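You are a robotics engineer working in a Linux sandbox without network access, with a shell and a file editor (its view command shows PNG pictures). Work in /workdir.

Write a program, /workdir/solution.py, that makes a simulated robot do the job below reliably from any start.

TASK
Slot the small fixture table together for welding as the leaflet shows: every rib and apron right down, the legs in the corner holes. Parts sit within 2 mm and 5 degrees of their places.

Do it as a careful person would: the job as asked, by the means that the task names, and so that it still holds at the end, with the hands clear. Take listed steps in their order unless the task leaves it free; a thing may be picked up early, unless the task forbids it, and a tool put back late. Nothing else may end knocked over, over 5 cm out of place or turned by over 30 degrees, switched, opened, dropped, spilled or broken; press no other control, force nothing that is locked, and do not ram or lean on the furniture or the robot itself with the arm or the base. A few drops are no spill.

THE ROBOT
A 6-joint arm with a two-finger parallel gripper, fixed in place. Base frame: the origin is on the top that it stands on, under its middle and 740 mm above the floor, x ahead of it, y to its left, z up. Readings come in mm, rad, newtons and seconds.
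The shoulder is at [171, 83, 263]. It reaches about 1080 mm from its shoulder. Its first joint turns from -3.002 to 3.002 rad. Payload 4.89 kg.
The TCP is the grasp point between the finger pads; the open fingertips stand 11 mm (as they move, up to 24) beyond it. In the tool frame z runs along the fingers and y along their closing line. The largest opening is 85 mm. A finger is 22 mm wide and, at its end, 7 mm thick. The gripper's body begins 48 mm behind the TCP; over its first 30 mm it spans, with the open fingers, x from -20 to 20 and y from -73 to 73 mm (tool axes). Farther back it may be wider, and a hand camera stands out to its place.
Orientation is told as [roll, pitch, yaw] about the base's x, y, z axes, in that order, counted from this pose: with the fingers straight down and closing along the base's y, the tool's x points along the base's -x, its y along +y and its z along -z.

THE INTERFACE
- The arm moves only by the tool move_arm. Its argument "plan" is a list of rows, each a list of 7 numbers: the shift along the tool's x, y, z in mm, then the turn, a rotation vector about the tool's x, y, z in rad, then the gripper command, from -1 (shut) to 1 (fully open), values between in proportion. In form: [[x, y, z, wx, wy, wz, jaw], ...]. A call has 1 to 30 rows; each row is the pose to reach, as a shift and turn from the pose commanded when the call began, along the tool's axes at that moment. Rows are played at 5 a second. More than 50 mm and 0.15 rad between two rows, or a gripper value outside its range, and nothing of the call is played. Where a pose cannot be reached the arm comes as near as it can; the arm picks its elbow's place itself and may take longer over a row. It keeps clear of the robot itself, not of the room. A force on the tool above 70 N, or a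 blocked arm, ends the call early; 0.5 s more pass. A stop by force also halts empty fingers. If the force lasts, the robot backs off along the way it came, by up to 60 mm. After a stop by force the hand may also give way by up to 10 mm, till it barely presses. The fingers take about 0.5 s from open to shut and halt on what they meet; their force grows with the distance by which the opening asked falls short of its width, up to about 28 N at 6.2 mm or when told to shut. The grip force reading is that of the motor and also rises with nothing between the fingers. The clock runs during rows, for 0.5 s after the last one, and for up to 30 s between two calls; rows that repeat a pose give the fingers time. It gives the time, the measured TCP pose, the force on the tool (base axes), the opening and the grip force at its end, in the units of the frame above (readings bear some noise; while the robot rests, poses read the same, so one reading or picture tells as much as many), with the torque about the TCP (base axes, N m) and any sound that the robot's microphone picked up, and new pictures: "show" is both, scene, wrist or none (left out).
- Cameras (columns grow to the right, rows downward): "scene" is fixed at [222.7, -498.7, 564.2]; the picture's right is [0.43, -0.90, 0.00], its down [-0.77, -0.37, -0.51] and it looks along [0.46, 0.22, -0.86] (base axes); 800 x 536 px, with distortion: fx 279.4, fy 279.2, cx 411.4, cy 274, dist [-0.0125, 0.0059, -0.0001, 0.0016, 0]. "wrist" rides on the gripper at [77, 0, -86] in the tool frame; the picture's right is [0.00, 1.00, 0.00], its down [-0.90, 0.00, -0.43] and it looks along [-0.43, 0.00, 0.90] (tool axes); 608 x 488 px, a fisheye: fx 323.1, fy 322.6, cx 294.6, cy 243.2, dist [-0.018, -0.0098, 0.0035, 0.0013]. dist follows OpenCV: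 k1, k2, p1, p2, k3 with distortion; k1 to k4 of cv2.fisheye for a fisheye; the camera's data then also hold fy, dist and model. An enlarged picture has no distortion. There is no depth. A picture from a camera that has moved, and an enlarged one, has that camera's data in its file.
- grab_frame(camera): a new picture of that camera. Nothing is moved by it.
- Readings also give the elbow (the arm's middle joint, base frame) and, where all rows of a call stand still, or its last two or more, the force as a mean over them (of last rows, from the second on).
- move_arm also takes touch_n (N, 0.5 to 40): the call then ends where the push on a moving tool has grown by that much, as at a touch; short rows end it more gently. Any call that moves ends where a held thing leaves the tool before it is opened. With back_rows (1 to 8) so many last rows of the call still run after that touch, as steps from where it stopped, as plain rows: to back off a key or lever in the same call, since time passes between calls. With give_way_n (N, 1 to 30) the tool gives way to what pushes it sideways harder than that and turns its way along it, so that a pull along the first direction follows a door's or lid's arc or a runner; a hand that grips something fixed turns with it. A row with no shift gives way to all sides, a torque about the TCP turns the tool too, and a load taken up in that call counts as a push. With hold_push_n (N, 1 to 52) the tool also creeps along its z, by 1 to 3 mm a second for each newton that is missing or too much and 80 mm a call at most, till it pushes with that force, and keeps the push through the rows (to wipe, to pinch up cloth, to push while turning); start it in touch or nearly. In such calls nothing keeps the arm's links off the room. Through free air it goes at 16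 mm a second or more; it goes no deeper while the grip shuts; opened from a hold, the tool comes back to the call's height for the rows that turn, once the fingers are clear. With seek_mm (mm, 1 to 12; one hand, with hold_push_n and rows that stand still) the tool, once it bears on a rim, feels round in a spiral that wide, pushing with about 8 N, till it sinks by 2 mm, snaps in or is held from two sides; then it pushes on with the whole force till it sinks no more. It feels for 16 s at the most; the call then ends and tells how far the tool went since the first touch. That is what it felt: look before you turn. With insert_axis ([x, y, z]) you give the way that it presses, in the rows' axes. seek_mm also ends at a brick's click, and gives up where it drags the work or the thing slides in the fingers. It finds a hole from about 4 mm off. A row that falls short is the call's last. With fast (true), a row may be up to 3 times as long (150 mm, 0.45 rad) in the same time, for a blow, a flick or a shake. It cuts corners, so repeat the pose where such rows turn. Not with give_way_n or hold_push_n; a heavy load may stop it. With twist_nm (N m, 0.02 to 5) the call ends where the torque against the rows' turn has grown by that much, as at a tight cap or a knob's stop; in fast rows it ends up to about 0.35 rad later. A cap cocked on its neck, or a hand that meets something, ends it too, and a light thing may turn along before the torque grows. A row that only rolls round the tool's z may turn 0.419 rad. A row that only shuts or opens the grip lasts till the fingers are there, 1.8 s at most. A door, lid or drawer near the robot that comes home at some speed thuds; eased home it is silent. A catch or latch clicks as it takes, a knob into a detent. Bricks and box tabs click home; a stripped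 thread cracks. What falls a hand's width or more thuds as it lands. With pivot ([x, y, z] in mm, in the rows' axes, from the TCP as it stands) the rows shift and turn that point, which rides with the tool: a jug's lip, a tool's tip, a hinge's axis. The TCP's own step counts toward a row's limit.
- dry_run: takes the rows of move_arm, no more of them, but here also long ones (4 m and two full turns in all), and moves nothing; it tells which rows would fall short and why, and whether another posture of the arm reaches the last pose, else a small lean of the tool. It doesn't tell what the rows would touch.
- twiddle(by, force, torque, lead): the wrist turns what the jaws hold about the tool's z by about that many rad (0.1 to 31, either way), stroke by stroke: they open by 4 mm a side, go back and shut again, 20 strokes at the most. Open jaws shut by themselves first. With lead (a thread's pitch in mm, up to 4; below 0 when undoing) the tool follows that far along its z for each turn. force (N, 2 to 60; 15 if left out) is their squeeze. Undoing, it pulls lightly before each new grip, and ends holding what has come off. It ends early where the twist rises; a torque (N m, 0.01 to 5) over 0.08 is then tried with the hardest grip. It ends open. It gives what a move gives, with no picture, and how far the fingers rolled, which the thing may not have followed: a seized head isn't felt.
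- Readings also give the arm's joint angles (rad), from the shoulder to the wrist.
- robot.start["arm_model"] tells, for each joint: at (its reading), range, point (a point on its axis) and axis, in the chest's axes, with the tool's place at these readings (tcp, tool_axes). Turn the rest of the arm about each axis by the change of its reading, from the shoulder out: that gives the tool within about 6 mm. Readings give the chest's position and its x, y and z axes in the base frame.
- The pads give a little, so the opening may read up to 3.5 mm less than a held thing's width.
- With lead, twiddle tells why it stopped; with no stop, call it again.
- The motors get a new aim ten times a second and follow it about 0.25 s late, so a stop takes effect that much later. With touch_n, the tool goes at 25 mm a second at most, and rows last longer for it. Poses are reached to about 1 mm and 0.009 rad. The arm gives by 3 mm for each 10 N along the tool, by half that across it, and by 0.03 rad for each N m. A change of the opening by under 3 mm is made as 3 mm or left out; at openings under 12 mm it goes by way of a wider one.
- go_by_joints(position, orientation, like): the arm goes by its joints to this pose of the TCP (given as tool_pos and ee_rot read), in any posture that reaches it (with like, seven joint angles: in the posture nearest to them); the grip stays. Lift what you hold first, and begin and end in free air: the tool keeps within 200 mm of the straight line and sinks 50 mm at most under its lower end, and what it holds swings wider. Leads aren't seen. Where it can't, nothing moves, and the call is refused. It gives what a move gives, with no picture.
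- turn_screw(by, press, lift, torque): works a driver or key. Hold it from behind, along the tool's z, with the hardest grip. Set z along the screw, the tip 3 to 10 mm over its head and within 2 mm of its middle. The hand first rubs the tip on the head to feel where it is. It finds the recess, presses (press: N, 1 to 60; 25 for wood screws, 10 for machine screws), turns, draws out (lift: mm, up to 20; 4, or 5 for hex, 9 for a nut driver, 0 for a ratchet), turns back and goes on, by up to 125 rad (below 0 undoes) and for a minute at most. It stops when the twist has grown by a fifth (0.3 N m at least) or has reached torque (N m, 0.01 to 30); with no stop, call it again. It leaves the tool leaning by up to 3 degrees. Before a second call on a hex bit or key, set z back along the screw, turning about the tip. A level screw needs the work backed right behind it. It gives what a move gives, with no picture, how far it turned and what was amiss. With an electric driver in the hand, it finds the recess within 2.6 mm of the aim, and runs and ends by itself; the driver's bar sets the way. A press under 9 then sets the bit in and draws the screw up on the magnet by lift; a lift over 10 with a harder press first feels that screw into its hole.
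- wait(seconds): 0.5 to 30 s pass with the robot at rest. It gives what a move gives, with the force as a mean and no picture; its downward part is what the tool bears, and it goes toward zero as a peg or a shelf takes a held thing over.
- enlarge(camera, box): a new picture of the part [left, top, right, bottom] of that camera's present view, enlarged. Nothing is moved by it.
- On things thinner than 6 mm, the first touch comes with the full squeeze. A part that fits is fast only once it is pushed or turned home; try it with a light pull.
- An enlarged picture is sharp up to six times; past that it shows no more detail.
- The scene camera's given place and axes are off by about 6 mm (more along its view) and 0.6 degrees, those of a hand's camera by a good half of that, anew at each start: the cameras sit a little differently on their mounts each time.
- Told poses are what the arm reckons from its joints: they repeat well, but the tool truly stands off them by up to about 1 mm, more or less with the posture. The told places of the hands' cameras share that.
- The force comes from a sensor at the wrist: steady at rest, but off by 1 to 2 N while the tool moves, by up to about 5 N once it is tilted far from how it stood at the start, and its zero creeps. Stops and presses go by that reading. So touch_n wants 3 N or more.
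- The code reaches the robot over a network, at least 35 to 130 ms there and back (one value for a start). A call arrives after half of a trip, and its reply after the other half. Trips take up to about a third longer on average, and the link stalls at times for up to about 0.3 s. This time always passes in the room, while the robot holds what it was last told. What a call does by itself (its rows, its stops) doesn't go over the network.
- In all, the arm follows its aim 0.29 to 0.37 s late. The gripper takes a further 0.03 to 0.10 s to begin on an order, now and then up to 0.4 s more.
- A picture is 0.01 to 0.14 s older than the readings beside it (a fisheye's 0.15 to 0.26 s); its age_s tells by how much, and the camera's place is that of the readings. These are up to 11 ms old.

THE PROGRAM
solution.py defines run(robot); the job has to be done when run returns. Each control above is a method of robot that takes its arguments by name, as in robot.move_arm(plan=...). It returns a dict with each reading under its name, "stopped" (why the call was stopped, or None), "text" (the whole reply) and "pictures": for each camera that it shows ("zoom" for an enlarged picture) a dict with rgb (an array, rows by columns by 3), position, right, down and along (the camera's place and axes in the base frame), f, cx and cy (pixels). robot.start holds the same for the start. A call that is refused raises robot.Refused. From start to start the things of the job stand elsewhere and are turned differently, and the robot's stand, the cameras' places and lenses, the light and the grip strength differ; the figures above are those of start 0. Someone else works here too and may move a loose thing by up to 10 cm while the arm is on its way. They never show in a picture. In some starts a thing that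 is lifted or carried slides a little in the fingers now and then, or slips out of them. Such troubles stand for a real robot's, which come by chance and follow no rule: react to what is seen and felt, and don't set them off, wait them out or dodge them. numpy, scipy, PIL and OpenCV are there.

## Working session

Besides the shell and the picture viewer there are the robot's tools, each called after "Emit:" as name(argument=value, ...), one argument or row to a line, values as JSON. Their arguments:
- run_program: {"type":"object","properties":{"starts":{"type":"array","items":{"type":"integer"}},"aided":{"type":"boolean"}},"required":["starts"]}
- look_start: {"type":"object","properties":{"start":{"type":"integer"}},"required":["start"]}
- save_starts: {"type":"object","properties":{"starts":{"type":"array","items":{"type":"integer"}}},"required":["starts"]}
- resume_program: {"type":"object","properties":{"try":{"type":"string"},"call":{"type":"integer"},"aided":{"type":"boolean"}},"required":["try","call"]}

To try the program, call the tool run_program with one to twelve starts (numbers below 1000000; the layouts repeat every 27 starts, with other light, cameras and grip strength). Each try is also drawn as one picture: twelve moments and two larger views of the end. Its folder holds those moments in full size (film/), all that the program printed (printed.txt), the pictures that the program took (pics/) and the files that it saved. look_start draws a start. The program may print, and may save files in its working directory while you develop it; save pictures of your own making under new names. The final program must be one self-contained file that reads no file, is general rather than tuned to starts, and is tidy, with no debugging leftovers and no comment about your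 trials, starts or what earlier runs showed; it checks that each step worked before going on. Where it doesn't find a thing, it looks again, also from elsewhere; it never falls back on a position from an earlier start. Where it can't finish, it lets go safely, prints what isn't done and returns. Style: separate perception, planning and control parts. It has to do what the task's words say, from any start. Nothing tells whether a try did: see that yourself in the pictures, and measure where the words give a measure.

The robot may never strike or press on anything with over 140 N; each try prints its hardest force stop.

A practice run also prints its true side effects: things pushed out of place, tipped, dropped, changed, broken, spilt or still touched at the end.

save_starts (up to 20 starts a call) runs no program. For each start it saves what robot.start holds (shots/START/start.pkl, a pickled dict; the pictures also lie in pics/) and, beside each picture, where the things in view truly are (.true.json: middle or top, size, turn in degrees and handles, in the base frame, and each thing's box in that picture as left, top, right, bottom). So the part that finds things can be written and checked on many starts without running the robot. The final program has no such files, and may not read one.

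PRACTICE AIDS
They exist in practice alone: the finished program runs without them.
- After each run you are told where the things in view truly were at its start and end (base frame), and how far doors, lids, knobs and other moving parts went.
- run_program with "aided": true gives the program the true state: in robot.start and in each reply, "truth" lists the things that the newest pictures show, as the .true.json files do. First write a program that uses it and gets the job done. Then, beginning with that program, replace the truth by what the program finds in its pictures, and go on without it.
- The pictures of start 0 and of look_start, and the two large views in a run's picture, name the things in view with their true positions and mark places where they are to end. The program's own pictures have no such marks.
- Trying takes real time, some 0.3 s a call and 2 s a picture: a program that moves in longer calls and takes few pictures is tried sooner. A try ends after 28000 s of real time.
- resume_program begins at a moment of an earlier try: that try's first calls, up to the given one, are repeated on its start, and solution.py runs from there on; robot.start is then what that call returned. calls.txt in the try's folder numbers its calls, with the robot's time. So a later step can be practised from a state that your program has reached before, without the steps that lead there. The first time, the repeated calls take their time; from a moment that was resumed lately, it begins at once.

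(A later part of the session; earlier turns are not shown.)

```bash
cd /workdir; ls; ls src dev; wc -l src/*.py; cat dev/main.py; cat dev/drop.py
```

```text
dev
pics
runs
shots
solution.py
src
start0
trace.txt
dev:
a.png
armlib.py
b.png
base.py
collect.py
drop.py
e1.py
e2.py
e3.py
e4.py
ed.py
exp1.py
exp2.py
exp3.py
exp4.py
kin.py
load.py
m0.png
m1.png
m2.png
main.py
mont.py
mounts.pkl
rec.py
showk.py
stat.py
t1.py
t10.py
t11.py
t12.py
t13.py
t14.py
t15.py
t16.py
t17.py
t18.py
t19.py
t2.py
t20.py
t21.py
t22.py
t23.py
t24.py
t25.py
t26.py
t27.py
t28.py
t29.py
t3.py
t30.py
t31.py
t32.py
t33.py
t34.py
t35.py
t36.py
t37.py
t4.py
t5.py
t6.py
t7.py
t8.py
t9.py

src:
10_head.py
20_view.py
30_plate.py
40_part.py
45_stray.py
50_leg.py
55_bench.py
60_reach.py
65_grasp.py
70_arm.py
75_scout.py
80_job.py
   203 src/10_head.py
   164 src/20_view.py
   111 src/30_plate.py
   178 src/40_part.py
    87 src/45_stray.py
   201 src/50_leg.py
   202 src/55_bench.py
   174 src/60_reach.py
   279 src/65_grasp.py
   122 src/70_arm.py
   243 src/75_scout.py
   325 src/80_job.py
  2289 total

# ---- development harness ----
import pickle, traceback, time, sys
np.set_printoptions(precision=2, suppress=True, linewidth=200)
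TR = open('trace.txt', 'w')
def stack():
    f, names = sys._getframe(2), []
    while f:
        if isinstance(f.f_locals.get('self'), (Job, Scout)) and f.f_code.co_name[0] != '<': names.append(f.f_code.co_name)
        f = f.f_back
    return '/'.join(n for n in names[::-1] if n not in ('carry_out', 'attempt', 'advance'))
class Rec:
    def __init__(s, robot): s.r = robot; s.start = robot.start; s.Refused = robot.Refused; s.log = []; s.last = robot.start; s.extra = {}; s.hook = None
    def __getattr__(s, name):
        def call(**kw):
            tag = stack()
            if s.hook: kw = s.hook(name, kw, tag) or kw
            r = getattr(s.r, name)(**kw)
            if 'tool_pos' in r: s.last = r
            e = {k: v for k, v in r.items() if k != 'pictures'}
            e['pictures'] = {k: {**p, 'rgb': cv2.imencode('.png', np.asarray(p['rgb']))[1]} for k, p in (r.get('pictures') or {}).items()}
            e.update(call=name, kw=kw, tag=tag, n=len(s.log) + 1, reading={k: v for k, v in s.last.items() if k not in ('pictures', 'truth', 'arm_model')})
            s.log.append(e)
            if r.get('stopped') and 'touch_n' not in kw and 'seek_mm' not in kw: say('STOP', tag, r['stopped'])
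            if 'seek_mm' in kw: say('SEEK', tag, r['stopped'])
            return r
        return call
    def save(s): pickle.dump({'log': s.log, 'arm_model': s.start.get('arm_model'), **s.extra}, open('out.pkl', 'wb'))
def say(*a): print('%4d %5.0f' % (len(REC.log), REC.last['time_s']), *a, file=TR, flush=True)
def short(x):
    if isinstance(x, Pose): return 'P%s' % np.round(x.position, 1)
    if isinstance(x, float): return '%.2f' % x
    if isinstance(x, Move): return 'Move(cost %.2f w%.0f final %s %s)' % (x.grip.cost, x.grip.width, x.errand.name, short(x.target))
    if isinstance(x, Grip): return 'Grip(%s z%s)' % (short(x.hand), x.hand.axes[:, 2])
    if isinstance(x, (tuple, list)): return '(' + ', '.join(map(short, x)) + ')'
    return str(x)[:70]
def traced(owner, name, fmt=lambda a, r: short(r)):
    f = owner[name] if isinstance(owner, dict) else getattr(owner, name)
    def g(*a, **k):
        t0 = time.process_time(); r = f(*a, **k); say(name, fmt(a, r), '[%.1fs]' % (time.process_time() - t0)); return r
    owner.__setitem__(name, g) if isinstance(owner, dict) else setattr(owner, name, g)
def delta(a, b):
    d = a.inverse() @ b; return 'd%s r%s' % (d.position, (rotvec(d.axes) * 1000).round())
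G = globals()
for n in ('calibrate', 'find_stray_part', 'plan_part_move', 'plan_leg_move', 'plan_parking', 'choose_edge', 'fit_bench_edge', 'plan_press', 'plan_shove'): traced(G, n)
for n in ('fit_held_part', 'fit_seated_part', 'fit_racked_part'): traced(G, n, lambda a, r: '%s %s %.2f' % (a[1].name, delta(a[2], r[0]), r[1]))
traced(G, 'fit_held_leg', lambda a, r: short(r.position - a[2].position))
traced(G, 'surest_leg', lambda a, r: '%s -> %s %s' % (short(a[1]), short(r), r and r.axes[:, 2]))
traced(G, 'fit_set_leg', lambda a, r: short(r and r.position - a[1].position))
_fl = find_legs
def find_legs(*a):
    r = _fl(*a)
    if len(a) < 3: say('find_legs', short(r))
    return r
traced(Job, 'lower'); traced(G, 'find_leaflet', lambda a, r: short([x.pose for x in r]))
_let_go = Job.let_go
def let_go(self): say('SETBACK', sys.exc_info()[1], self.arm.pose.position); _let_go(self)
Job.let_go = let_go
def run(robot):
    global REC
    REC = Rec(robot); job = Job(REC)
    if 'make_hook' in G: REC.hook = make_hook(job)
    try:
        job.carry_out(); job.finish()
    except Exception: traceback.print_exc(limit=-4, file=sys.stdout)
    REC.extra.update(mount=job.arm.mount, plate=job.bench and (job.bench.plate.centre, job.bench.plate.yaw)); REC.save(); say('END')

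DROP = dict(part=0.3, leg=0.3, most=4)
def make_hook(job):
    rng = np.random.default_rng(int(abs(REC.start['pictures']['scene']['position'][0]) * 1000) + SEED); state = dict(n=0, armed=False)
    def hook(name, kw, tag):
        if name != 'move_arm': return
        last = tag.split('/')[-1]
        if last in ('take_part', 'take_leg'):
            state['armed'] = rng.random() < DROP[last[5:]]
        elif last in ('slot_in', 'bring_leg') and state['armed'] and state['n'] < DROP['most'] and len(kw['plan']) > 6:
            state['armed'] = False; state['n'] += 1
            plan = kw['plan']; k = int(rng.integers(1, min(len(plan) - 2, 22))); wide = 2 * (job.arm.gap + 7) / 85 - 1
            rest = (plan[k:k + 3] + [plan[-1]] * 3)[:3]
            say('DROP', tag, k, len(plan))
            return dict(kw, plan=plan[:k] + [r[:6] + [wide] for r in rest + rest[-1:]] + [rest[-1]] * 4)
    return hook
SEED = 0
```

```bash
cd /workdir; cat src/80_job.py
```

```text
# ======================================================================================
# Control: the job
# ======================================================================================

MOST_TRIES = 14  # for one place on the plate, steps on the way included
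SLIDE_ROOM = 20.0  # what a held thing may have slid down before it is looked at


class Job:
    def __init__(self, robot):
        self.arm = Arm(robot)
        self.reach = self.arm.reach
        self.scout = Scout(self.arm)
        self.shaken = False  # something may have struck the work since it was last checked
        self.chance = np.random.default_rng(0)  # varies the shoves

    @property
    def bench(self):
        return self.scout.bench

    def open_steps(self):
        """What is still to be put in, in the leaflet's order: (kind, place), with no kind for a leg."""
        steps = [(kind, place) for kind in LEAFLET_ORDER for place in kind.places] + [(None, hole) for hole in CORNER_HOLES]
        done = {**self.bench.seated, **self.bench.set_legs} if self.bench else {}
        return [step for step in steps if step[1] not in done]

    def carry_out(self):
        if not any(self.attempt(self.scout.get_bearings) for _ in range(2)):
            return
        tries = collections.Counter()
        while steps := self.open_steps():
            tries[steps[0]] += 1
            if tries[steps[0]] > MOST_TRIES:
                return
            self.attempt(self.advance)

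    def attempt(self, action):
        try:
            action()
            return True
        except Setback as setback:
            print(f"Setback: {setback}.")
            self.shaken = True
            self.let_go()
            return False

    def let_go(self):
        """Sets down what the hand holds, if anything, and draws the hand back."""
        arm = self.arm
        if arm.opening == 0:
            self.scout.last_seen = arm.pose.position
        with contextlib.suppress(Setback):
            if arm.held_width:
                arm.feel(arm.aim.shifted(-arm.aim.position[2] * UP), 5)
        with contextlib.suppress(Setback):
            if arm.opening == 0:
                arm.open(min(arm.gap + 12, FULL_GAP))
            arm.feel(raised(self.reach, arm.aim.backed(APPROACH), 0), 15)

    def advance(self):
        """Brings the record up to date and takes the next open step a stage further."""
        self.scout.glance_at_legs()
        self.scout.search_legs()
        kind, _ = self.open_steps()[0]
        if kind and self.bench.missing_parts(kind) > 0:
            self.scout.search_part(kind)
        if self.shaken:
            self.check_work()
        for kind, place in self.open_steps()[:1]:
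            if kind:
                self.advance_part(kind, place)
            else:
                self.advance_leg(place)
        if not self.open_steps():
            self.check_legs()

    def check_work(self):
        """Goes over all that has been put in."""
        for place in list(self.bench.seated):
            self.press_home(place)
        self.check_legs()
        self.shaken = False

    # ---- ribs and aprons ----

    def advance_part(self, kind, place):
        """Puts a part in this place, or brings one to where it can be taken for that."""
        bench = self.bench
        strays = [part for part in bench.parts if part.kind is kind and not part.racked]
        racked = [part for part in bench.parts if part.kind is kind and part.racked]
        plate_is_free = not any(bench.over_plate(point) for part in strays for point in part_balls(kind, part.pose)[:, :3])
        try:
            for part in strays + racked * plate_is_free:
                if move := self.plan_move(part, bench.seat(kind, place)):
                    return self.move_part(part, move, place)
            for part in strays:
                if move := plan_shove(self.reach, part, bench.solids(but=[part, *bench.legs]), self.chance):
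                    return self.move_part(part, move, place)
            raise Setback(f"no {kind.name} lies where it can be grasped")
        finally:
            self.scout.forget(strays)

    def plan_move(self, part, seat):
        solids = self.bench.solids(but=[part, *self.bench.legs])
        move = plan_part_move(self.reach, part, seat, None, solids)
        if not move and not part.racked:
            move = plan_part_move(self.reach, part, seat, self.scout.find_edge(part), solids)
        return move

    def move_part(self, part, move, place):
        arm = self.arm
        if leg := leg_in_the_way(self.bench.legs, part, move):
            self.park(leg)
            return
        held = self.take_part(part, move.grip)
        if move.errand is Errand.SHOVE:
            arm.feel(arm.aim.shifted(move.target.position - part.pose.position), 12)
            self.release(move.grip.gap)
            self.scout.last_seen = move.target.position
            self.shaken |= self.bench.over_plate(move.target.position)
            return
        arm.move(arm.aim.shifted(25 * UP), step=12)
        if move.errand is Errand.EDGE:
            self.lay_down(part.kind, held, move)
        else:
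            self.slot_in(part.kind, place, held, move.target)
            self.press_home(place)

    def take_part(self, part, grip):
        """Brings the hand to a part and shuts it, unless it is to push; returns the part's pose in the hand."""
        arm, pose = self.arm, part.pose
        arm.travel((pose @ grip.hand).backed(80 if part.racked else grip.approach), self.bench.solids(), grip.gap)
        self.bench.parts.remove(part)
        self.scout.last_seen = pose.position
        if part.racked:
            pose, share = fit_racked_part([arm.look(AHEAD_BOX)], part.kind, pose)
            if share < 0.55:
                raise Setback(f"the {part.kind.name} has left its rack")
        hand = pose @ grip.hand
        if grip.width == THICKNESS:
            self.reach_for(hand)
            arm.grip([THICKNESS])
            return between_pads(arm.pose.inverse() @ pose)
        retreat = max(fingertip(grip.width) - fingertip(grip.gap), 1.5)
        self.reach_for(hand.backed(4))
        if arm.feel(hand.backed(-retreat - 1.5), 3.5, step=1.5):
            arm.move(arm.aim.backed(retreat))
        if grip.width:
            arm.grip([BODY_HEIGHT, BODY_HEIGHT + TAB_HEIGHT])
        return grip.hand.inverse().backed((grip.width - arm.gap) / 2)

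    def reach_for(self, hand):
        """Brings the open fingers along their length to this pose, stopping at a touch."""
        self.arm.settle(hand.backed(np.linalg.norm(hand.position - self.arm.aim.position)))
        if self.arm.feel(hand, 5) and np.linalg.norm(self.arm.pose.position - hand.position) > 3:
            raise Setback("a finger met something on the way to a grasp")

    def slot_in(self, kind, place, held, target):
        """Lowers the held part into its place and lets go of it."""
        arm, bench = self.arm, self.bench
        hanging = 4 + (TAB_HEIGHT if kind.lengthwise else BODY_HEIGHT)
        standing = 3.0 if kind.lengthwise else NOTCH_DEPTH - 1
        for _ in range(3):
            arm.travel((target @ held.inverse()).shifted((hanging + SLIDE_ROOM) * UP), bench.solids(),
                       load=part_balls(kind, held))
            view = arm.look(AHEAD_BOX)
            pose, share = fit_held_part(view, kind, arm.pose @ held)
            if share < 0.6:
                raise Setback(f"the {kind.name} is not in the hand as it was grasped")
            held = arm.pose.inverse() @ pose
            hand = target.shifted(plate_as_seen(view, bench.plate).centre - bench.plate.centre) @ held.inverse()
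            arm.settle(hand.shifted(hanging * UP))
            if self.lower(hand, 7, 2) < standing:
                break
        self.release(PART_GAP)
        bench.seated[place] = Part(kind, target)

    def lower(self, hand, force, seek):
        """Lowers the hand to this pose, feeling for the way in; returns how far above it the hand stays."""
        def height():
            return self.arm.pose.position[2] - hand.position[2]

        self.arm.feel(hand.shifted(-5 * UP), force, step=3)
        for _ in range(3):
            before = height()
            if before < 1.5:
                break
            self.arm.seek_down(force + 4, seek)
            if height() > before - 2:
                break
        return height()

    def release(self, gap, back=APPROACH):
        self.arm.open(gap)
        self.arm.move(self.arm.aim.backed(back), step=15)

    def lay_down(self, kind, held, move):
        """Lays the held part flat over the bench's edge, to be taken anew."""
        hand = move.target @ held.inverse()
        self.arm.travel(hand.shifted(30 * UP), self.bench.solids(), load=part_balls(kind, held))
        self.arm.feel(hand.shifted(-3 * UP), 4, step=2.5)
        self.release(move.grip.gap, move.grip.approach)
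        self.scout.last_seen = move.target.position

    def press_home(self, place):
        """Checks that a part is right down, and presses on it where it stands proud."""
        arm, part = self.arm, self.bench.seated[place]
        ends = np.outer((-0.37, 0.37), [part.kind.length, 0, 0])
        for force in (15, 25, 35, None):
            pose = self.scout.gauge(part)
            if pose is None:
                break
            rises = (pose.carry(ends / 0.74) - part.pose.carry(ends / 0.74))[:, 2]
            if rises.max() < SEATED_WITHIN:
                return
            hand = force and plan_press(self.reach, pose, pose.carry(ends)[np.argmax(rises)], self.bench.solids(but=[part]))
            if not hand:
                self.bench.parts.append(Part(part.kind, pose))
                break
            arm.travel(hand.shifted(35 * UP), self.bench.solids(), 0.0)
            arm.feel(hand.shifted(-(rises.max() + force / 3) * UP), force, step=2.5)
            arm.move(hand.shifted(35 * UP), step=15)
        del self.bench.seated[place]
        raise Setback(f"a {part.kind.name} is not down in its place")

    # ---- legs ----

    def advance_leg(self, hole):
        """Puts a leg in this hole, or brings one to where it can be taken for that."""
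        bench, socket = self.bench, self.bench.socket(hole)
        for known in sorted(bench.legs, key=lambda leg: (not bench.over_plate(leg.position), leg.axes[2, 2] < 0.9)):
            leg = self.scout.reinspect_leg(known)
            if not leg:
                raise Setback("a leg is no longer where it was")
            if stands_in(leg, socket):
                bench.legs.remove(leg)
            elif plan := plan_leg_move(self.reach, leg, socket, bench.solids(but=[leg])):
                self.set_leg(leg, *plan)
            else:
                continue
            bench.set_legs[hole] = socket
            self.check_leg(hole)
            return
        if not bench.legs:
            raise Setback("no leg was found")
        self.park(*bench.legs)

    def park(self, *legs):
        """Moves one of these legs to a free place."""
        for known in legs:
            leg = self.scout.reinspect_leg(known)
            if plan := leg and plan_parking(self.reach, self.bench, leg):
                self.put_down_leg(self.take_leg(leg, *plan[:2]), plan[2])
                self.bench.legs.append(plan[2])
                self.scout.reinspect_leg(plan[2])
                return
        raise Setback("a leg cannot be grasped where it is")

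    def take_leg(self, leg, grip, start):
        """Grasps and lifts a leg, which lies at `start` as spun for the grip; returns its pose in the hand."""
        arm, hand = self.arm, start @ grip.hand
        arm.travel(hand.backed(APPROACH), self.bench.solids(), grip.gap)
        self.bench.legs.remove(leg)
        self.scout.last_seen = leg.position
        self.reach_for(hand)
        arm.grip([grip.width])
        arm.move(arm.aim.shifted(25 * UP), step=12)
        return grip.hand.inverse()

    def bring_leg(self, held, target, height):
        """Brings the held leg to this height over `target`; returns its pose in the hand as seen there."""
        arm = self.arm
        arm.travel((target @ held.inverse()).shifted((height + SLIDE_ROOM) * UP), self.bench.solids(),
                   load=leg_balls(held))
        held = fit_held_leg(arm.look(HELD_BOX), arm.pose, held)
        arm.settle((target @ held.inverse()).shifted((height + SLIDE_ROOM / 2) * UP))
        return held

    def put_down_leg(self, held, target):
        held = self.bring_leg(held, target, 0)
        self.arm.feel((target @ held.inverse()).shifted(-5 * UP), 4, step=2.5)
        self.release(LEG_GAP - 5)

    def set_leg(self, leg, grip, start, socket):
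        """Takes a leg to its hole; puts it back if it does not get down between the ribs."""
        held = self.take_leg(leg, grip, start)
        for seek in (4, 8):
            held = self.bring_leg(held, socket, BODY_HEIGHT + TAB_HEIGHT)
            if self.lower(socket @ held.inverse(), 6, seek) < BODY_HEIGHT / 2:
                self.release(LEG_GAP - 5)
                return
        self.put_down_leg(held, start)
        self.bench.legs.append(leg)
        raise Setback("something is in the way of a leg")

    def check_leg(self, hole):
        socket = self.bench.set_legs.pop(hole)
        leg = self.scout.inspect_leg(socket)
        if leg and stands_in(leg, socket):
            self.bench.set_legs[hole] = socket
            return
        self.bench.legs += [leg] if leg else []
        self.scout.last_seen = socket.position
        raise Setback("a leg is not down in its hole")

    def check_legs(self):
        """Looks at all legs that have been set, and more closely at any that seems amiss."""
        views = self.scout.look_round(self.bench.plate.at(0, 0, 60), 270, 2, WIDE_BOX) if self.bench.set_legs else []
        for hole, socket in list(self.bench.set_legs.items()):
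            if not ((leg := fit_set_leg(views, socket)) and stands_in(leg, socket)):
                self.check_leg(hole)

    def finish(self):
        with contextlib.suppress(Setback):
            if self.arm.held_width:
                self.let_go()
            self.arm.move(raised(self.reach, self.arm.aim, 250))
        missing = [f"{kind.name if kind else 'leg'} at {place}" for kind, place in self.open_steps()]
        print("Not done: " + ", ".join(missing) + "." if missing else "The table is slotted together.")


def run(robot):
    job = Job(robot)
    job.carry_out()
    job.finish()
```

```bash
cd /workdir; cat src/*.py dev/main.py dev/drop.py > solution.py; python -m py_compile solution.py && echo ok
```

```text
ok
```

Emit:
run_program(
  starts=[31,34,38,41,44,46,37,40],
  aided=true,
)

```text
start 31: the program ran to its end; ended at 3712 s after 1464 calls; force stops 0; side effects: table leg on the floor; picture: runs/017_start31/film.png
truly, at the start (base frame, mm): long rib middle [354.0, -810.0, 27.0], turned 90.0 degrees; long apron middle [318.0, -810.0, 27.0], turned 90.0 degrees; long apron middle [282.0, -810.0, 27.0], turned 90.0 degrees; long rib middle [246.0, -810.0, 27.0], turned 90.0 degrees; cross rib middle [330.0, -282.0, 27.0], turned -180.0 degrees; end apron middle [330.0, -246.0, 27.0], turned -180.0 degrees; cross rib middle [330.0, -210.0, 27.0], turned -180.0 degrees; cross rib middle [330.0, -174.0, 27.0], turned -180.0 degrees; end apron middle [330.0, -138.0, 27.0], turned -180.0 degrees; table leg middle [411.0, -949.0, 41.0], turned 96.0 degrees; table leg middle [408.0, -838.0, 41.0], turned 21.0 degrees; table leg middle [466.0, -672.0, 41.0], turned 153.0 degrees; fixture table leaflet middle [41.0,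 -507.0, 133.0], turned 86.0 degrees
truly, at the end (base frame, mm): long rib middle [355.0, -500.0, 23.0], turned 90.0 degrees; long apron middle [405.0, -500.0, 23.0], turned 90.0 degrees; long apron middle [255.0, -500.0, 23.0], turned 90.0 degrees; long rib middle [305.0, -500.0, 23.0], turned 90.0 degrees; cross rib middle [330.0, -450.0, 23.0], turned 180.0 degrees; end apron middle [330.0, -400.0, 23.0], turned -180.0 degrees; cross rib middle [330.0, -550.0, 23.0], turned 180.0 degrees; cross rib middle [330.0, -500.0, 23.0], turned 0.0 degrees; end apron middle [331.0, -600.0, 23.0], turned 0.0 degrees; table leg middle [411.0, -949.0, 41.0], turned 96.0 degrees; table leg middle [380.0, -575.0, 41.0], turned 26.0 degrees; table leg middle [326.0, -570.0, 40.0], turned 153.0 degrees
Setback: the held thing slipped in or out of the fingers.
Setback: the held thing slipped in or out of the fingers.
Setback: the held thing slipped in or out of the fingers.
Setback: the arm did not get where it was sent.
Setback: there is no way for the arm to go.
Setback: the held thing slipped in or out of the fingers.
Setback: a leg cannot be grasped where it is.
Setback: a leg cannot be grasped where it is.
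Setback: a leg cannot be grasped where it is.
Setback: a leg cannot be grasped where it is.
Setback: a leg cannot be grasped where it is.
Setback: a leg cannot be grasped where it is.
Setback: a leg cannot be grasped where it is.
Setback: a leg cannot be grasped where it is.
Setback: a leg cannot be grasped where it is.
Setback: a leg cannot be grasped where it is.
Setback: a leg cannot be grasped where it is.
Setback: a leg cannot be grasped where it is.
Not done: leg at (-75, 50), leg at (75, -50), leg at (75, 50).

start 34: the program ran to its end; ended at 3526 s after 1144 calls; force stops 0; side effects: long rib on the floor; picture: runs/017_start34/film.png
truly, at the start (base frame, mm): long rib middle [354.0, -760.0, 27.0], turned 90.0 degrees; long apron middle [318.0, -760.0, 27.0], turned 90.0 degrees; long apron middle [282.0, -760.0, 27.0], turned 90.0 degrees; long rib middle [246.0, -760.0, 27.0], turned 90.0 degrees; cross rib middle [330.0, -232.0, 27.0], turned 180.0 degrees; end apron middle [330.0, -196.0, 27.0], turned 180.0 degrees; cross rib middle [330.0, -160.0, 27.0], turned 180.0 degrees; cross rib middle [330.0, -124.0, 27.0], turned 180.0 degrees; end apron middle [330.0, -88.0, 27.0], turned 180.0 degrees; table leg middle [497.0, -924.0, 41.0], turned -78.0 degrees; table leg middle [509.0, -836.0, 41.0], turned -144.0 degrees; table leg middle [511.0, -698.0, 41.0], turned -138.0 degrees; table leg middle [468.0, -522.0, 41.0], turned -26.0 degrees
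truly, at the end (base frame, mm): long rib middle [355.0, -450.0, 23.0], turned 90.0 degrees; long apron middle [405.0, -450.0, 23.0], turned 90.0 degrees; long rib middle [305.0, -450.0, 23.0], turned 90.0 degrees; cross rib middle [330.0, -232.0, 27.0], turned 180.0 degrees; end apron middle [330.0, -196.0, 27.0], turned 180.0 degrees; cross rib middle [330.0, -160.0, 27.0], turned 180.0 degrees; cross rib middle [330.0, -124.0, 27.0], turned 180.0 degrees; end apron middle [330.0, -88.0, 27.0], turned 180.0 degrees; table leg middle [497.0, -924.0, 41.0], turned -78.0 degrees; table leg middle [509.0, -836.0, 41.0], turned -144.0 degrees; table leg middle [511.0, -698.0, 41.0], turned -138.0 degrees; table leg middle [468.0, -522.0, 41.0], turned -26.0 degrees; fixture table leaflet middle [12.0, -508.0, 133.0], turned 94.0 degrees
Setback: the held thing slipped in or out of the fingers.
Setback: the held thing slipped in or out of the fingers.
Setback: no long apron lies where it can be grasped.
Setback: there is no way for the arm to go.
Setback: there is no way for the arm to go.
Setback: there is no way for the arm to go.
Setback: no long apron lies where it can be grasped.
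Setback: no long apron lies where it can be grasped.
Setback: no long apron lies where it can be grasped.
Setback: there is no way for the arm to go.
Setback: the arm did not get where it was sent.
Setback: the arm did not get where it was sent.
Setback: the arm did not get where it was sent.
Not done: long apron at (0, 75), cross rib at (0, 0), cross rib at (-50, 0), cross rib at (50, 0), end apron at (-100, 0), end apron at (100, 0), leg at (-75, -50), leg at (-75, 50), leg at (75, -50), leg at (75, 50).

start 38: the program ran to its end; ended at 1021 s after 422 calls; force stops 0; side effects: none; picture: runs/017_start38/film.png
truly, at the start (base frame, mm): long rib middle [354.0, -710.0, 27.0], turned 90.0 degrees; long apron middle [318.0, -710.0, 27.0], turned 90.0 degrees; long apron middle [282.0, -710.0, 27.0], turned 90.0 degrees; long rib middle [246.0, -710.0, 27.0], turned 90.0 degrees; cross rib middle [330.0, -182.0, 27.0], turned 180.0 degrees; end apron middle [330.0, -146.0, 27.0], turned 180.0 degrees; cross rib middle [330.0, -110.0, 27.0], turned 180.0 degrees; cross rib middle [330.0, -74.0, 27.0], turned 180.0 degrees; end apron middle [330.0, -38.0, 27.0], turned 180.0 degrees; table leg middle [449.0, -867.0, 41.0], turned 145.0 degrees; table leg middle [389.0, -673.0, 41.0], turned 12.0 degrees; table leg middle [529.0, -654.0, 41.0], turned -59.0 degrees; table leg middle [432.0, -569.0, 41.0], turned 92.0 degrees
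truly, at the end (base frame, mm): long rib middle [355.0, -400.0, 23.0], turned 90.0 degrees; long apron middle [405.0, -400.0, 23.0], turned 90.0 degrees; long apron middle [255.0, -400.0, 23.0], turned 90.0 degrees; long rib middle [305.0, -400.0, 23.0], turned 90.0 degrees; cross rib middle [330.0, -350.0, 23.0], turned 180.0 degrees; end apron middle [330.0, -300.0, 23.0], turned 0.0 degrees; cross rib middle [330.0, -450.0, 23.0], turned 0.0 degrees; cross rib middle [330.0, -400.0, 23.0], turned 0.0 degrees; end apron middle [330.0, -500.0, 23.0], turned 180.0 degrees; table leg middle [280.0, -475.0, 41.0], turned 133.0 degrees; table leg middle [280.0, -325.0, 41.0], turned 4.0 degrees; table leg middle [380.0, -475.0, 41.0], turned -59.0 degrees; table leg middle [380.0, -325.0, 41.0], turned 99.0 degrees; fixture table leaflet middle [46.0, -479.0, 133.0], turned 89.0 degrees
Setback: the held thing slipped in or out of the fingers.
Setback: the held thing slipped in or out of the fingers.
Setback: the held thing slipped in or out of the fingers.
The table is slotted together.

start 41: the program ran to its end; ended at 1791 s after 660 calls; force stops 0; side effects: none; picture: runs/017_start41/film.png
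truly, at the start (base frame, mm): long rib middle [354.0, -810.0, 27.0], turned 90.0 degrees; long apron middle [318.0, -810.0, 27.0], turned 90.0 degrees; long apron middle [282.0, -810.0, 27.0], turned 90.0 degrees; long rib middle [246.0, -810.0, 27.0], turned 90.0 degrees; cross rib middle [330.0, -282.0, 27.0], turned -180.0 degrees; end apron middle [330.0, -246.0, 27.0], turned -180.0 degrees; cross rib middle [330.0, -210.0, 27.0], turned -180.0 degrees; cross rib middle [330.0, -174.0, 27.0], turned -180.0 degrees; end apron middle [330.0, -138.0, 27.0], turned -180.0 degrees; table leg middle [389.0, -943.0, 41.0], turned -15.0 degrees; table leg middle [398.0, -883.0, 41.0], turned -124.0 degrees; table leg middle [387.0, -751.0, 41.0], turned 112.0 degrees; table leg middle [506.0, -594.0, 41.0], turned 176.0 degrees
truly, at the end (base frame, mm): long rib middle [355.0, -500.0, 23.0], turned 90.0 degrees; long apron middle [405.0, -500.0, 23.0], turned 90.0 degrees; long apron middle [255.0, -500.0, 23.0], turned 90.0 degrees; long rib middle [305.0, -500.0, 23.0], turned -90.0 degrees; cross rib middle [330.0, -450.0, 23.0], turned 180.0 degrees; end apron middle [330.0, -400.0, 23.0], turned -180.0 degrees; cross rib middle [330.0, -550.0, 23.0], turned -180.0 degrees; cross rib middle [330.0, -500.0, 23.0], turned 0.0 degrees; end apron middle [330.0, -600.0, 23.0], turned 0.0 degrees; table leg middle [380.0, -425.0, 41.0], turned -8.0 degrees; table leg middle [380.0, -575.0, 41.0], turned -124.0 degrees; table leg middle [280.0, -575.0, 41.0], turned 105.0 degrees; table leg middle [280.0, -425.0, 41.0], turned 154.0 degrees; fixture table leaflet middle [13.0, -444.0, 133.0], turned 104.0 degrees
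Setback: the held thing slipped in or out of the fingers.
Setback: the held thing slipped in or out of the fingers.
Setback: the held thing slipped in or out of the fingers.
Setback: the held thing slipped in or out of the fingers.
Setback: the held thing slipped in or out of the fingers.
Setback: the held thing slipped in or out of the fingers.
Setback: a long apron is not down in its place.
Setback: a long apron is not down in its place.
The table is slotted together.

start 44: the program ran to its end; ended at 1169 s after 433 calls; force stops 0; side effects: none; picture: runs/017_start44/film.png
truly, at the start (base frame, mm): long rib middle [354.0, -710.0, 27.0], turned 90.0 degrees; long apron middle [318.0, -710.0, 27.0], turned 90.0 degrees; long apron middle [282.0, -710.0, 27.0], turned 90.0 degrees; long rib middle [246.0, -710.0, 27.0], turned 90.0 degrees; cross rib middle [330.0, -182.0, 27.0], turned 180.0 degrees; end apron middle [330.0, -146.0, 27.0], turned 180.0 degrees; cross rib middle [330.0, -110.0, 27.0], turned 180.0 degrees; cross rib middle [330.0, -74.0, 27.0], turned 180.0 degrees; end apron middle [330.0, -38.0, 27.0], turned 180.0 degrees; table leg middle [460.0, -846.0, 41.0], turned 110.0 degrees; table leg middle [505.0, -778.0, 41.0], turned -116.0 degrees; table leg middle [480.0, -575.0, 41.0], turned -176.0 degrees; table leg middle [384.0, -622.0, 41.0], turned -179.0 degrees; fixture table leaflet middle [4.0, -473.0, 133.0], turned 94.0 degrees
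truly, at the end (base frame, mm): long rib middle [355.0, -400.0, 23.0], turned 90.0 degrees; long apron middle [405.0, -400.0, 23.0], turned 90.0 degrees; long apron middle [255.0, -400.0, 23.0], turned 90.0 degrees; long rib middle [305.0, -400.0, 23.0], turned 90.0 degrees; cross rib middle [330.0, -350.0, 23.0], turned 0.0 degrees; end apron middle [330.0, -300.0, 23.0], turned 0.0 degrees; cross rib middle [330.0, -450.0, 23.0], turned 0.0 degrees; cross rib middle [330.0, -400.0, 23.0], turned 0.0 degrees; end apron middle [330.0, -500.0, 23.0], turned -180.0 degrees; table leg middle [280.0, -325.0, 41.0], turned 116.0 degrees; table leg middle [380.0, -475.0, 41.0], turned -117.0 degrees; table leg middle [280.0, -475.0, 41.0], turned 169.0 degrees; table leg middle [380.0, -325.0, 41.0], turned -164.0 degrees; fixture table leaflet middle [4.0, -473.0, 133.0], turned 94.0 degrees
Setback: the held thing slipped in or out of the fingers.
Setback: the held thing slipped in or out of the fingers.
Setback: the held thing slipped in or out of the fingers.
Setback: the held thing slipped in or out of the fingers.
The table is slotted together.

start 46: the program ran to its end; ended at 1254 s after 508 calls; force stops 0; side effects: none; picture: runs/017_start46/film.png
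truly, at the start (base frame, mm): long rib middle [304.0, -860.0, 27.0], turned 90.0 degrees; long apron middle [268.0, -860.0, 27.0], turned 90.0 degrees; long apron middle [232.0, -860.0, 27.0], turned 90.0 degrees; long rib middle [196.0, -860.0, 27.0], turned 90.0 degrees; cross rib middle [280.0, -332.0, 27.0], turned -180.0 degrees; end apron middle [280.0, -296.0, 27.0], turned -180.0 degrees; cross rib middle [280.0, -260.0, 27.0], turned -180.0 degrees; cross rib middle [280.0, -224.0, 27.0], turned -180.0 degrees; end apron middle [280.0, -188.0, 27.0], turned -180.0 degrees; table leg middle [480.0, -830.0, 41.0], turned 171.0 degrees; table leg middle [464.0, -770.0, 41.0], turned 97.0 degrees; table leg middle [390.0, -835.0, 46.0], turned 90.0 degrees; table leg middle [433.0, -702.0, 41.0], turned 96.0 degrees; fixture table leaflet middle [-43.0, -572.0, 133.0], turned 74.0 degrees
truly, at the end (base frame, mm): long rib middle [305.0, -550.0, 23.0], turned 90.0 degrees; long apron middle [355.0, -550.0, 23.0], turned 90.0 degrees; long apron middle [205.0, -550.0, 23.0], turned 90.0 degrees; long rib middle [255.0, -550.0, 23.0], turned -90.0 degrees; cross rib middle [280.0, -500.0, 23.0], turned 180.0 degrees; end apron middle [280.0, -450.0, 23.0], turned 180.0 degrees; cross rib middle [280.0, -600.0, 23.0], turned 180.0 degrees; cross rib middle [280.0, -550.0, 23.0], turned 0.0 degrees; end apron middle [280.0, -650.0, 23.0], turned 0.0 degrees; table leg middle [330.0, -475.0, 41.0], turned 171.0 degrees; table leg middle [230.0, -625.0, 41.0], turned 75.0 degrees; table leg middle [330.0, -625.0, 41.0], turned 91.0 degrees; table leg middle [230.0, -475.0, 41.0], turned 89.0 degrees; fixture table leaflet middle [-43.0, -572.0, 133.0], turned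 74.0 degrees
Setback: the held thing slipped in or out of the fingers.
Setback: the held thing slipped in or out of the fingers.
Setback: the held thing slipped in or out of the fingers.
Setback: the held thing slipped in or out of the fingers.
The table is slotted together.

start 37: the program ran to its end; ended at 1119 s after 448 calls; force stops 0; side effects: none; picture: runs/017_start37/film.png
truly, at the start (base frame, mm): long rib middle [354.0, -810.0, 27.0], turned 90.0 degrees; long apron middle [318.0, -810.0, 27.0], turned 90.0 degrees; long apron middle [282.0, -810.0, 27.0], turned 90.0 degrees; long rib middle [246.0, -810.0, 27.0], turned 90.0 degrees; cross rib middle [330.0, -282.0, 27.0], turned -180.0 degrees; end apron middle [330.0, -246.0, 27.0], turned -180.0 degrees; cross rib middle [330.0, -210.0, 27.0], turned -180.0 degrees; cross rib middle [330.0, -174.0, 27.0], turned -180.0 degrees; end apron middle [330.0, -138.0, 27.0], turned -180.0 degrees; table leg middle [440.0, -885.0, 46.0], turned 90.0 degrees; table leg middle [501.0, -846.0, 41.0], turned 117.0 degrees; table leg middle [492.0, -599.0, 41.0], turned 100.0 degrees; table leg middle [485.0, -524.0, 41.0], turned 112.0 degrees
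truly, at the end (base frame, mm): long rib middle [355.0, -500.0, 23.0], turned 90.0 degrees; long apron middle [405.0, -500.0, 23.0], turned 90.0 degrees; long apron middle [255.0, -500.0, 23.0], turned 90.0 degrees; long rib middle [305.0, -500.0, 23.0], turned 90.0 degrees; cross rib middle [330.0, -450.0, 23.0], turned -180.0 degrees; end apron middle [330.0, -400.0, 23.0], turned 180.0 degrees; cross rib middle [330.0, -550.0, 23.0], turned -180.0 degrees; cross rib middle [330.0, -500.0, 23.0], turned 0.0 degrees; end apron middle [331.0, -600.0, 23.0], turned 0.0 degrees; table leg middle [380.0, -575.0, 41.0], turned 90.0 degrees; table leg middle [380.0, -425.0, 41.0], turned 123.0 degrees; table leg middle [280.0, -575.0, 41.0], turned 85.0 degrees; table leg middle [280.0, -425.0, 41.0], turned 89.0 degrees; fixture table leaflet middle [86.0, -587.0, 133.0], turned 99.0 degrees
Setback: the held thing slipped in or out of the fingers.
Setback: the held thing slipped in or out of the fingers.
Setback: the held thing slipped in or out of the fingers.
The table is slotted together.

start 40: the program ran to its end; ended at 1429 s after 542 calls; force stops 0; side effects: none; picture: runs/017_start40/film.png
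truly, at the start (base frame, mm): long rib middle [354.0, -810.0, 27.0], turned 90.0 degrees; long apron middle [318.0, -810.0, 27.0], turned 90.0 degrees; long apron middle [282.0, -810.0, 27.0], turned 90.0 degrees; long rib middle [246.0, -810.0, 27.0], turned 90.0 degrees; cross rib middle [330.0, -282.0, 27.0], turned -180.0 degrees; end apron middle [330.0, -246.0, 27.0], turned -180.0 degrees; cross rib middle [330.0, -210.0, 27.0], turned -180.0 degrees; cross rib middle [330.0, -174.0, 27.0], turned -180.0 degrees; end apron middle [330.0, -138.0, 27.0], turned -180.0 degrees; table leg middle [499.0, -902.0, 41.0], turned -30.0 degrees; table leg middle [521.0, -760.0, 41.0], turned 168.0 degrees; table leg middle [472.0, -805.0, 41.0], turned -79.0 degrees; table leg middle [384.0, -660.0, 41.0], turned -81.0 degrees
truly, at the end (base frame, mm): long rib middle [355.0, -500.0, 23.0], turned 90.0 degrees; long apron middle [405.0, -500.0, 23.0], turned 90.0 degrees; long apron middle [255.0, -500.0, 23.0], turned 90.0 degrees; long rib middle [305.0, -500.0, 23.0], turned 90.0 degrees; cross rib middle [330.0, -550.0, 23.0], turned -180.0 degrees; end apron middle [330.0, -400.0, 23.0], turned 0.0 degrees; cross rib middle [330.0, -450.0, 23.0], turned -180.0 degrees; cross rib middle [330.0, -500.0, 23.0], turned 0.0 degrees; end apron middle [330.0, -600.0, 23.0], turned 0.0 degrees; table leg middle [280.0, -575.0, 41.0], turned -60.0 degrees; table leg middle [380.0, -425.0, 41.0], turned 168.0 degrees; table leg middle [380.0, -575.0, 41.0], turned -79.0 degrees; table leg middle [280.0, -425.0, 41.0], turned -93.0 degrees; fixture table leaflet middle [96.0, -424.0, 133.0], turned 79.0 degrees
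Setback: the held thing slipped in or out of the fingers.
Setback: the held thing slipped in or out of the fingers.
Setback: the held thing slipped in or out of the fingers.
Setback: the held thing slipped in or out of the fingers.
The table is slotted together.
```

```bash
cd /workdir; grep -n -E "DROP|SETBACK|STOP|stray|plan_|choose_edge|fit_bench" runs/017_start34/trace.txt | cut -c1-220 | head -80
```

```text
18:  54   145 plan_part_move Move(cost 0.00 w4 final SEAT P[ 356.2 -450.4   46. ]) [0.1s]
24:  76   198 plan_part_move Move(cost 0.00 w4 final SEAT P[ 306.2 -450.3   46. ]) [0.1s]
30: 100   253 plan_part_move Move(cost 0.00 w4 final SEAT P[ 406.2 -450.4   46. ]) [0.1s]
35: 120   300 plan_part_move Move(cost 0.00 w4 final SEAT P[ 256.2 -450.3   46. ]) [0.1s]
37: 127   319 DROP advance_part/move_part/slot_in 10 20
38: 128   324 SETBACK the held thing slipped in or out of the fingers [ 262.1 -519.3   78.6]
39: 139   349 find_stray_part (P[ 230.6 -599.5   17. ], 0.93) [5.0s]
40: 145   367 find_stray_part (P[ 230.7 -599.5   17.1], 0.98) [4.7s]
44: 151   381 plan_part_move None [1.1s]
45: 151   381 choose_edge ([ 553.41 -186.56    0.  ], [ 1. -0.  0.]) [0.1s]
46: 153   386 fit_bench_edge ([ 550.67 -186.56    0.  ], [ 1. -0.  0.]) [0.0s]
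47: 153   386 plan_part_move Move(cost 0.00 w40 final EDGE P[ 565.2 -186.6    2. ]) [0.2s]
49: 179   459 find_stray_part (P[ 565.6 -186.9    1.3], 0.91) [4.9s]
50: 179   459 plan_part_move Move(cost 0.55 w4 final SEAT P[ 256.2 -450.3   46. ]) [0.2s]
51: 185   480 DROP advance_part/move_part/slot_in 3 30
52: 186   483 SETBACK the held thing slipped in or out of the fingers [ 581.9 -183.2  145.9]
54: 203   532 find_stray_part (P[552.1 -94.9  -2.3], 0.43) [4.7s]
55: 209   552 find_stray_part (P[549.9  58.8   5.2], 0.39) [4.9s]
56: 215   572 find_stray_part (P[ 297.2 -122.9   53.8], 0.59) [5.2s]
57: 222   595 find_stray_part (P[ 366.2 -139.9   86.1], 0.39) [5.0s]
58: 228   614 find_stray_part (P[ 396.5 -448.7   31.9], 0.36) [4.8s]
59: 234   634 find_stray_part (P[ 332.5 -214.1   89.5], 0.36) [5.1s]
60: 240   654 find_stray_part (P[ 355.7 -451.3   44.5], 0.44) [5.3s]
61: 246   676 find_stray_part (P[ 296.4 -126.9   47. ], 0.50) [4.9s]
62: 252   694 find_stray_part (P[ 306.1 -234.     3. ], 0.48) [4.9s]
63: 259   715 find_stray_part (P[ 315.1 -132.4    3.4], 0.45) [4.9s]
64: 265   734 find_stray_part (P[ 339.6 -229.9   53.1], 0.47) [4.8s]
65: 271   752 find_stray_part (P[ 362.9 -192.9    1.5], 0.56) [4.9s]
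66: 277   772 find_stray_part (P[ 272.4 -166.5   94.3], 0.33) [4.8s]
67: 284   800 find_stray_part (P[ 374.3 -122.1   53. ], 0.36) [4.9s]
68: 291   822 find_stray_part (P[ 422.2 -763.3    9. ], 0.58) [5.1s]
69: 297   842 find_stray_part (P[ 460.6 -762.4   10.6], 0.52) [4.9s]
70: 303   860 find_stray_part (P[ 411.1 -451.1   41. ], 0.71) [5.0s]
71: 309   880 find_stray_part (P[ 405.3 -451.2   55.9], 0.33) [4.9s]
72: 315   900 find_stray_part (P[ 461.  -761.3   11.1], 0.51) [4.9s]
73: 321   919 find_stray_part (P[ 463.3 -762.5    4.4], 0.60) [5.0s]
74: 327   940 find_stray_part (P[ 422.2 -759.2    3.9], 0.55) [5.2s]
75: 333   956 find_stray_part (P[ 462.5 -757.7    2.5], 0.57) [4.9s]
76: 339   974 find_stray_part (P[ 421.8 -761.1   10.9], 0.40) [5.1s]
77: 345   989 find_stray_part (P[ 458.8 -757.4    9. ], 0.56) [4.6s]
78: 351  1007 find_stray_part (P[ 422.  -762.     6.1], 0.48) [5.1s]
82: 357  1020 SETBACK no long apron lies where it can be grasped [ 342.5 -449.5  184.9]
83: 367  1050 find_stray_part (P[550.6 -92.3   2.5], 0.38) [5.1s]
84: 373  1070 find_stray_part (P[ 549.6 -130.1    4.9], 0.37) [4.6s]
85: 379  1090 find_stray_part (P[ 297.4 -122.9   53.8], 0.58) [5.3s]
86: 386  1113 find_stray_part (P[ 371.  -160.1   47.3], 0.41) [5.0s]
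87: 392  1132 find_stray_part (P[ 550.8 -439.1    2.5], 0.30) [5.0s]
88: 398  1152 find_stray_part (P[ 305.6 -198.1   47.6], 0.49) [5.0s]
89: 404  1173 find_stray_part (P[ 318.5 -122.2   47.4], 0.41) [5.1s]
90: 410  1193 find_stray_part (P[ 403.6 -448.9   50.7], 0.43) [5.1s]
91: 416  1211 find_stray_part (P[304.9 -83.4  16.3], 0.65) [4.9s]
92: 423  1235 find_stray_part (P[306.4 -98.2  25.4], 0.37) [4.9s]
93: 430  1256 find_stray_part (P[ 368.2 -124.2   49.3], 0.53) [4.8s]
94: 436  1274 find_stray_part (P[ 298.8 -117.6   88.8], 0.43) [4.8s]
95: 442  1295 find_stray_part (P[ 353.  -448.3   49.9], 0.62) [5.2s]
96: 448  1314 find_stray_part (P[ 309.1 -450.7   50.1], 0.49) [5.1s]
97: 448  1314 SETBACK there is no way for the arm to go [ 310.1 -490.4  211.4]
98: 457  1342 find_stray_part (P[ 551.  -267.4    4. ], 0.39) [4.5s]
99: 463  1361 find_stray_part (P[548.4 -17.1  -1. ], 0.53) [4.8s]
100: 469  1380 find_stray_part (P[315.5 -86.4  23. ], 0.39) [4.9s]
101: 475  1399 find_stray_part (P[ 304.  -162.    47.3], 0.54) [4.5s]
102: 482  1419 find_stray_part (P[ 365.4 -123.    46.9], 0.39) [4.8s]
103: 488  1437 find_stray_part (P[ 552.2 -315.2   -1.1], 0.43) [4.9s]
104: 494  1457 find_stray_part (P[ 303.6 -197.6   47. ], 0.52) [4.8s]
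105: 500  1478 find_stray_part (P[ 355.5 -120.8    3.8], 0.43) [5.0s]
106: 506  1498 find_stray_part (P[ 331.7 -233.9   47.5], 0.45) [4.7s]
107: 512  1519 find_stray_part (P[ 353.3 -162.2   50.1], 0.39) [5.1s]
108: 518  1537 find_stray_part (P[304.8 -86.3  15.9], 0.67) [5.0s]
109: 525  1561 find_stray_part (P[306.3 -98.   25.6], 0.35) [4.9s]
110: 532  1582 find_stray_part (P[ 365.3 -125.8   51.3], 0.46) [5.0s]
111: 538  1601 find_stray_part (P[ 306.2 -110.6   86.3], 0.42) [5.3s]
112: 544  1621 find_stray_part (P[ 124.9 -446.6   34.4], 0.51) [5.3s]
113: 550  1642 find_stray_part (P[ 100.4 -600.1   41.2], 0.43) [5.3s]
114: 550  1642 SETBACK there is no way for the arm to go [  81.  -455.6  206.9]
116: 564  1686 find_stray_part (P[550.5 -94.3   2.2], 0.37) [5.2s]
117: 570  1706 find_stray_part (P[ 549.8 -134.3    4.8], 0.37) [4.9s]
118: 576  1726 find_stray_part (P[ 291.6 -160.8   40.6], 0.58) [5.7s]
119: 583  1751 find_stray_part (P[ 356.  -126.7   47.7], 0.39) [5.8s]
120: 589  1770 find_stray_part (P[ 550.8 -435.     2.3], 0.30) [5.8s]
121: 595  1791 find_stray_part (P[ 303.8 -234.2   47.8], 0.51) [5.8s]
```

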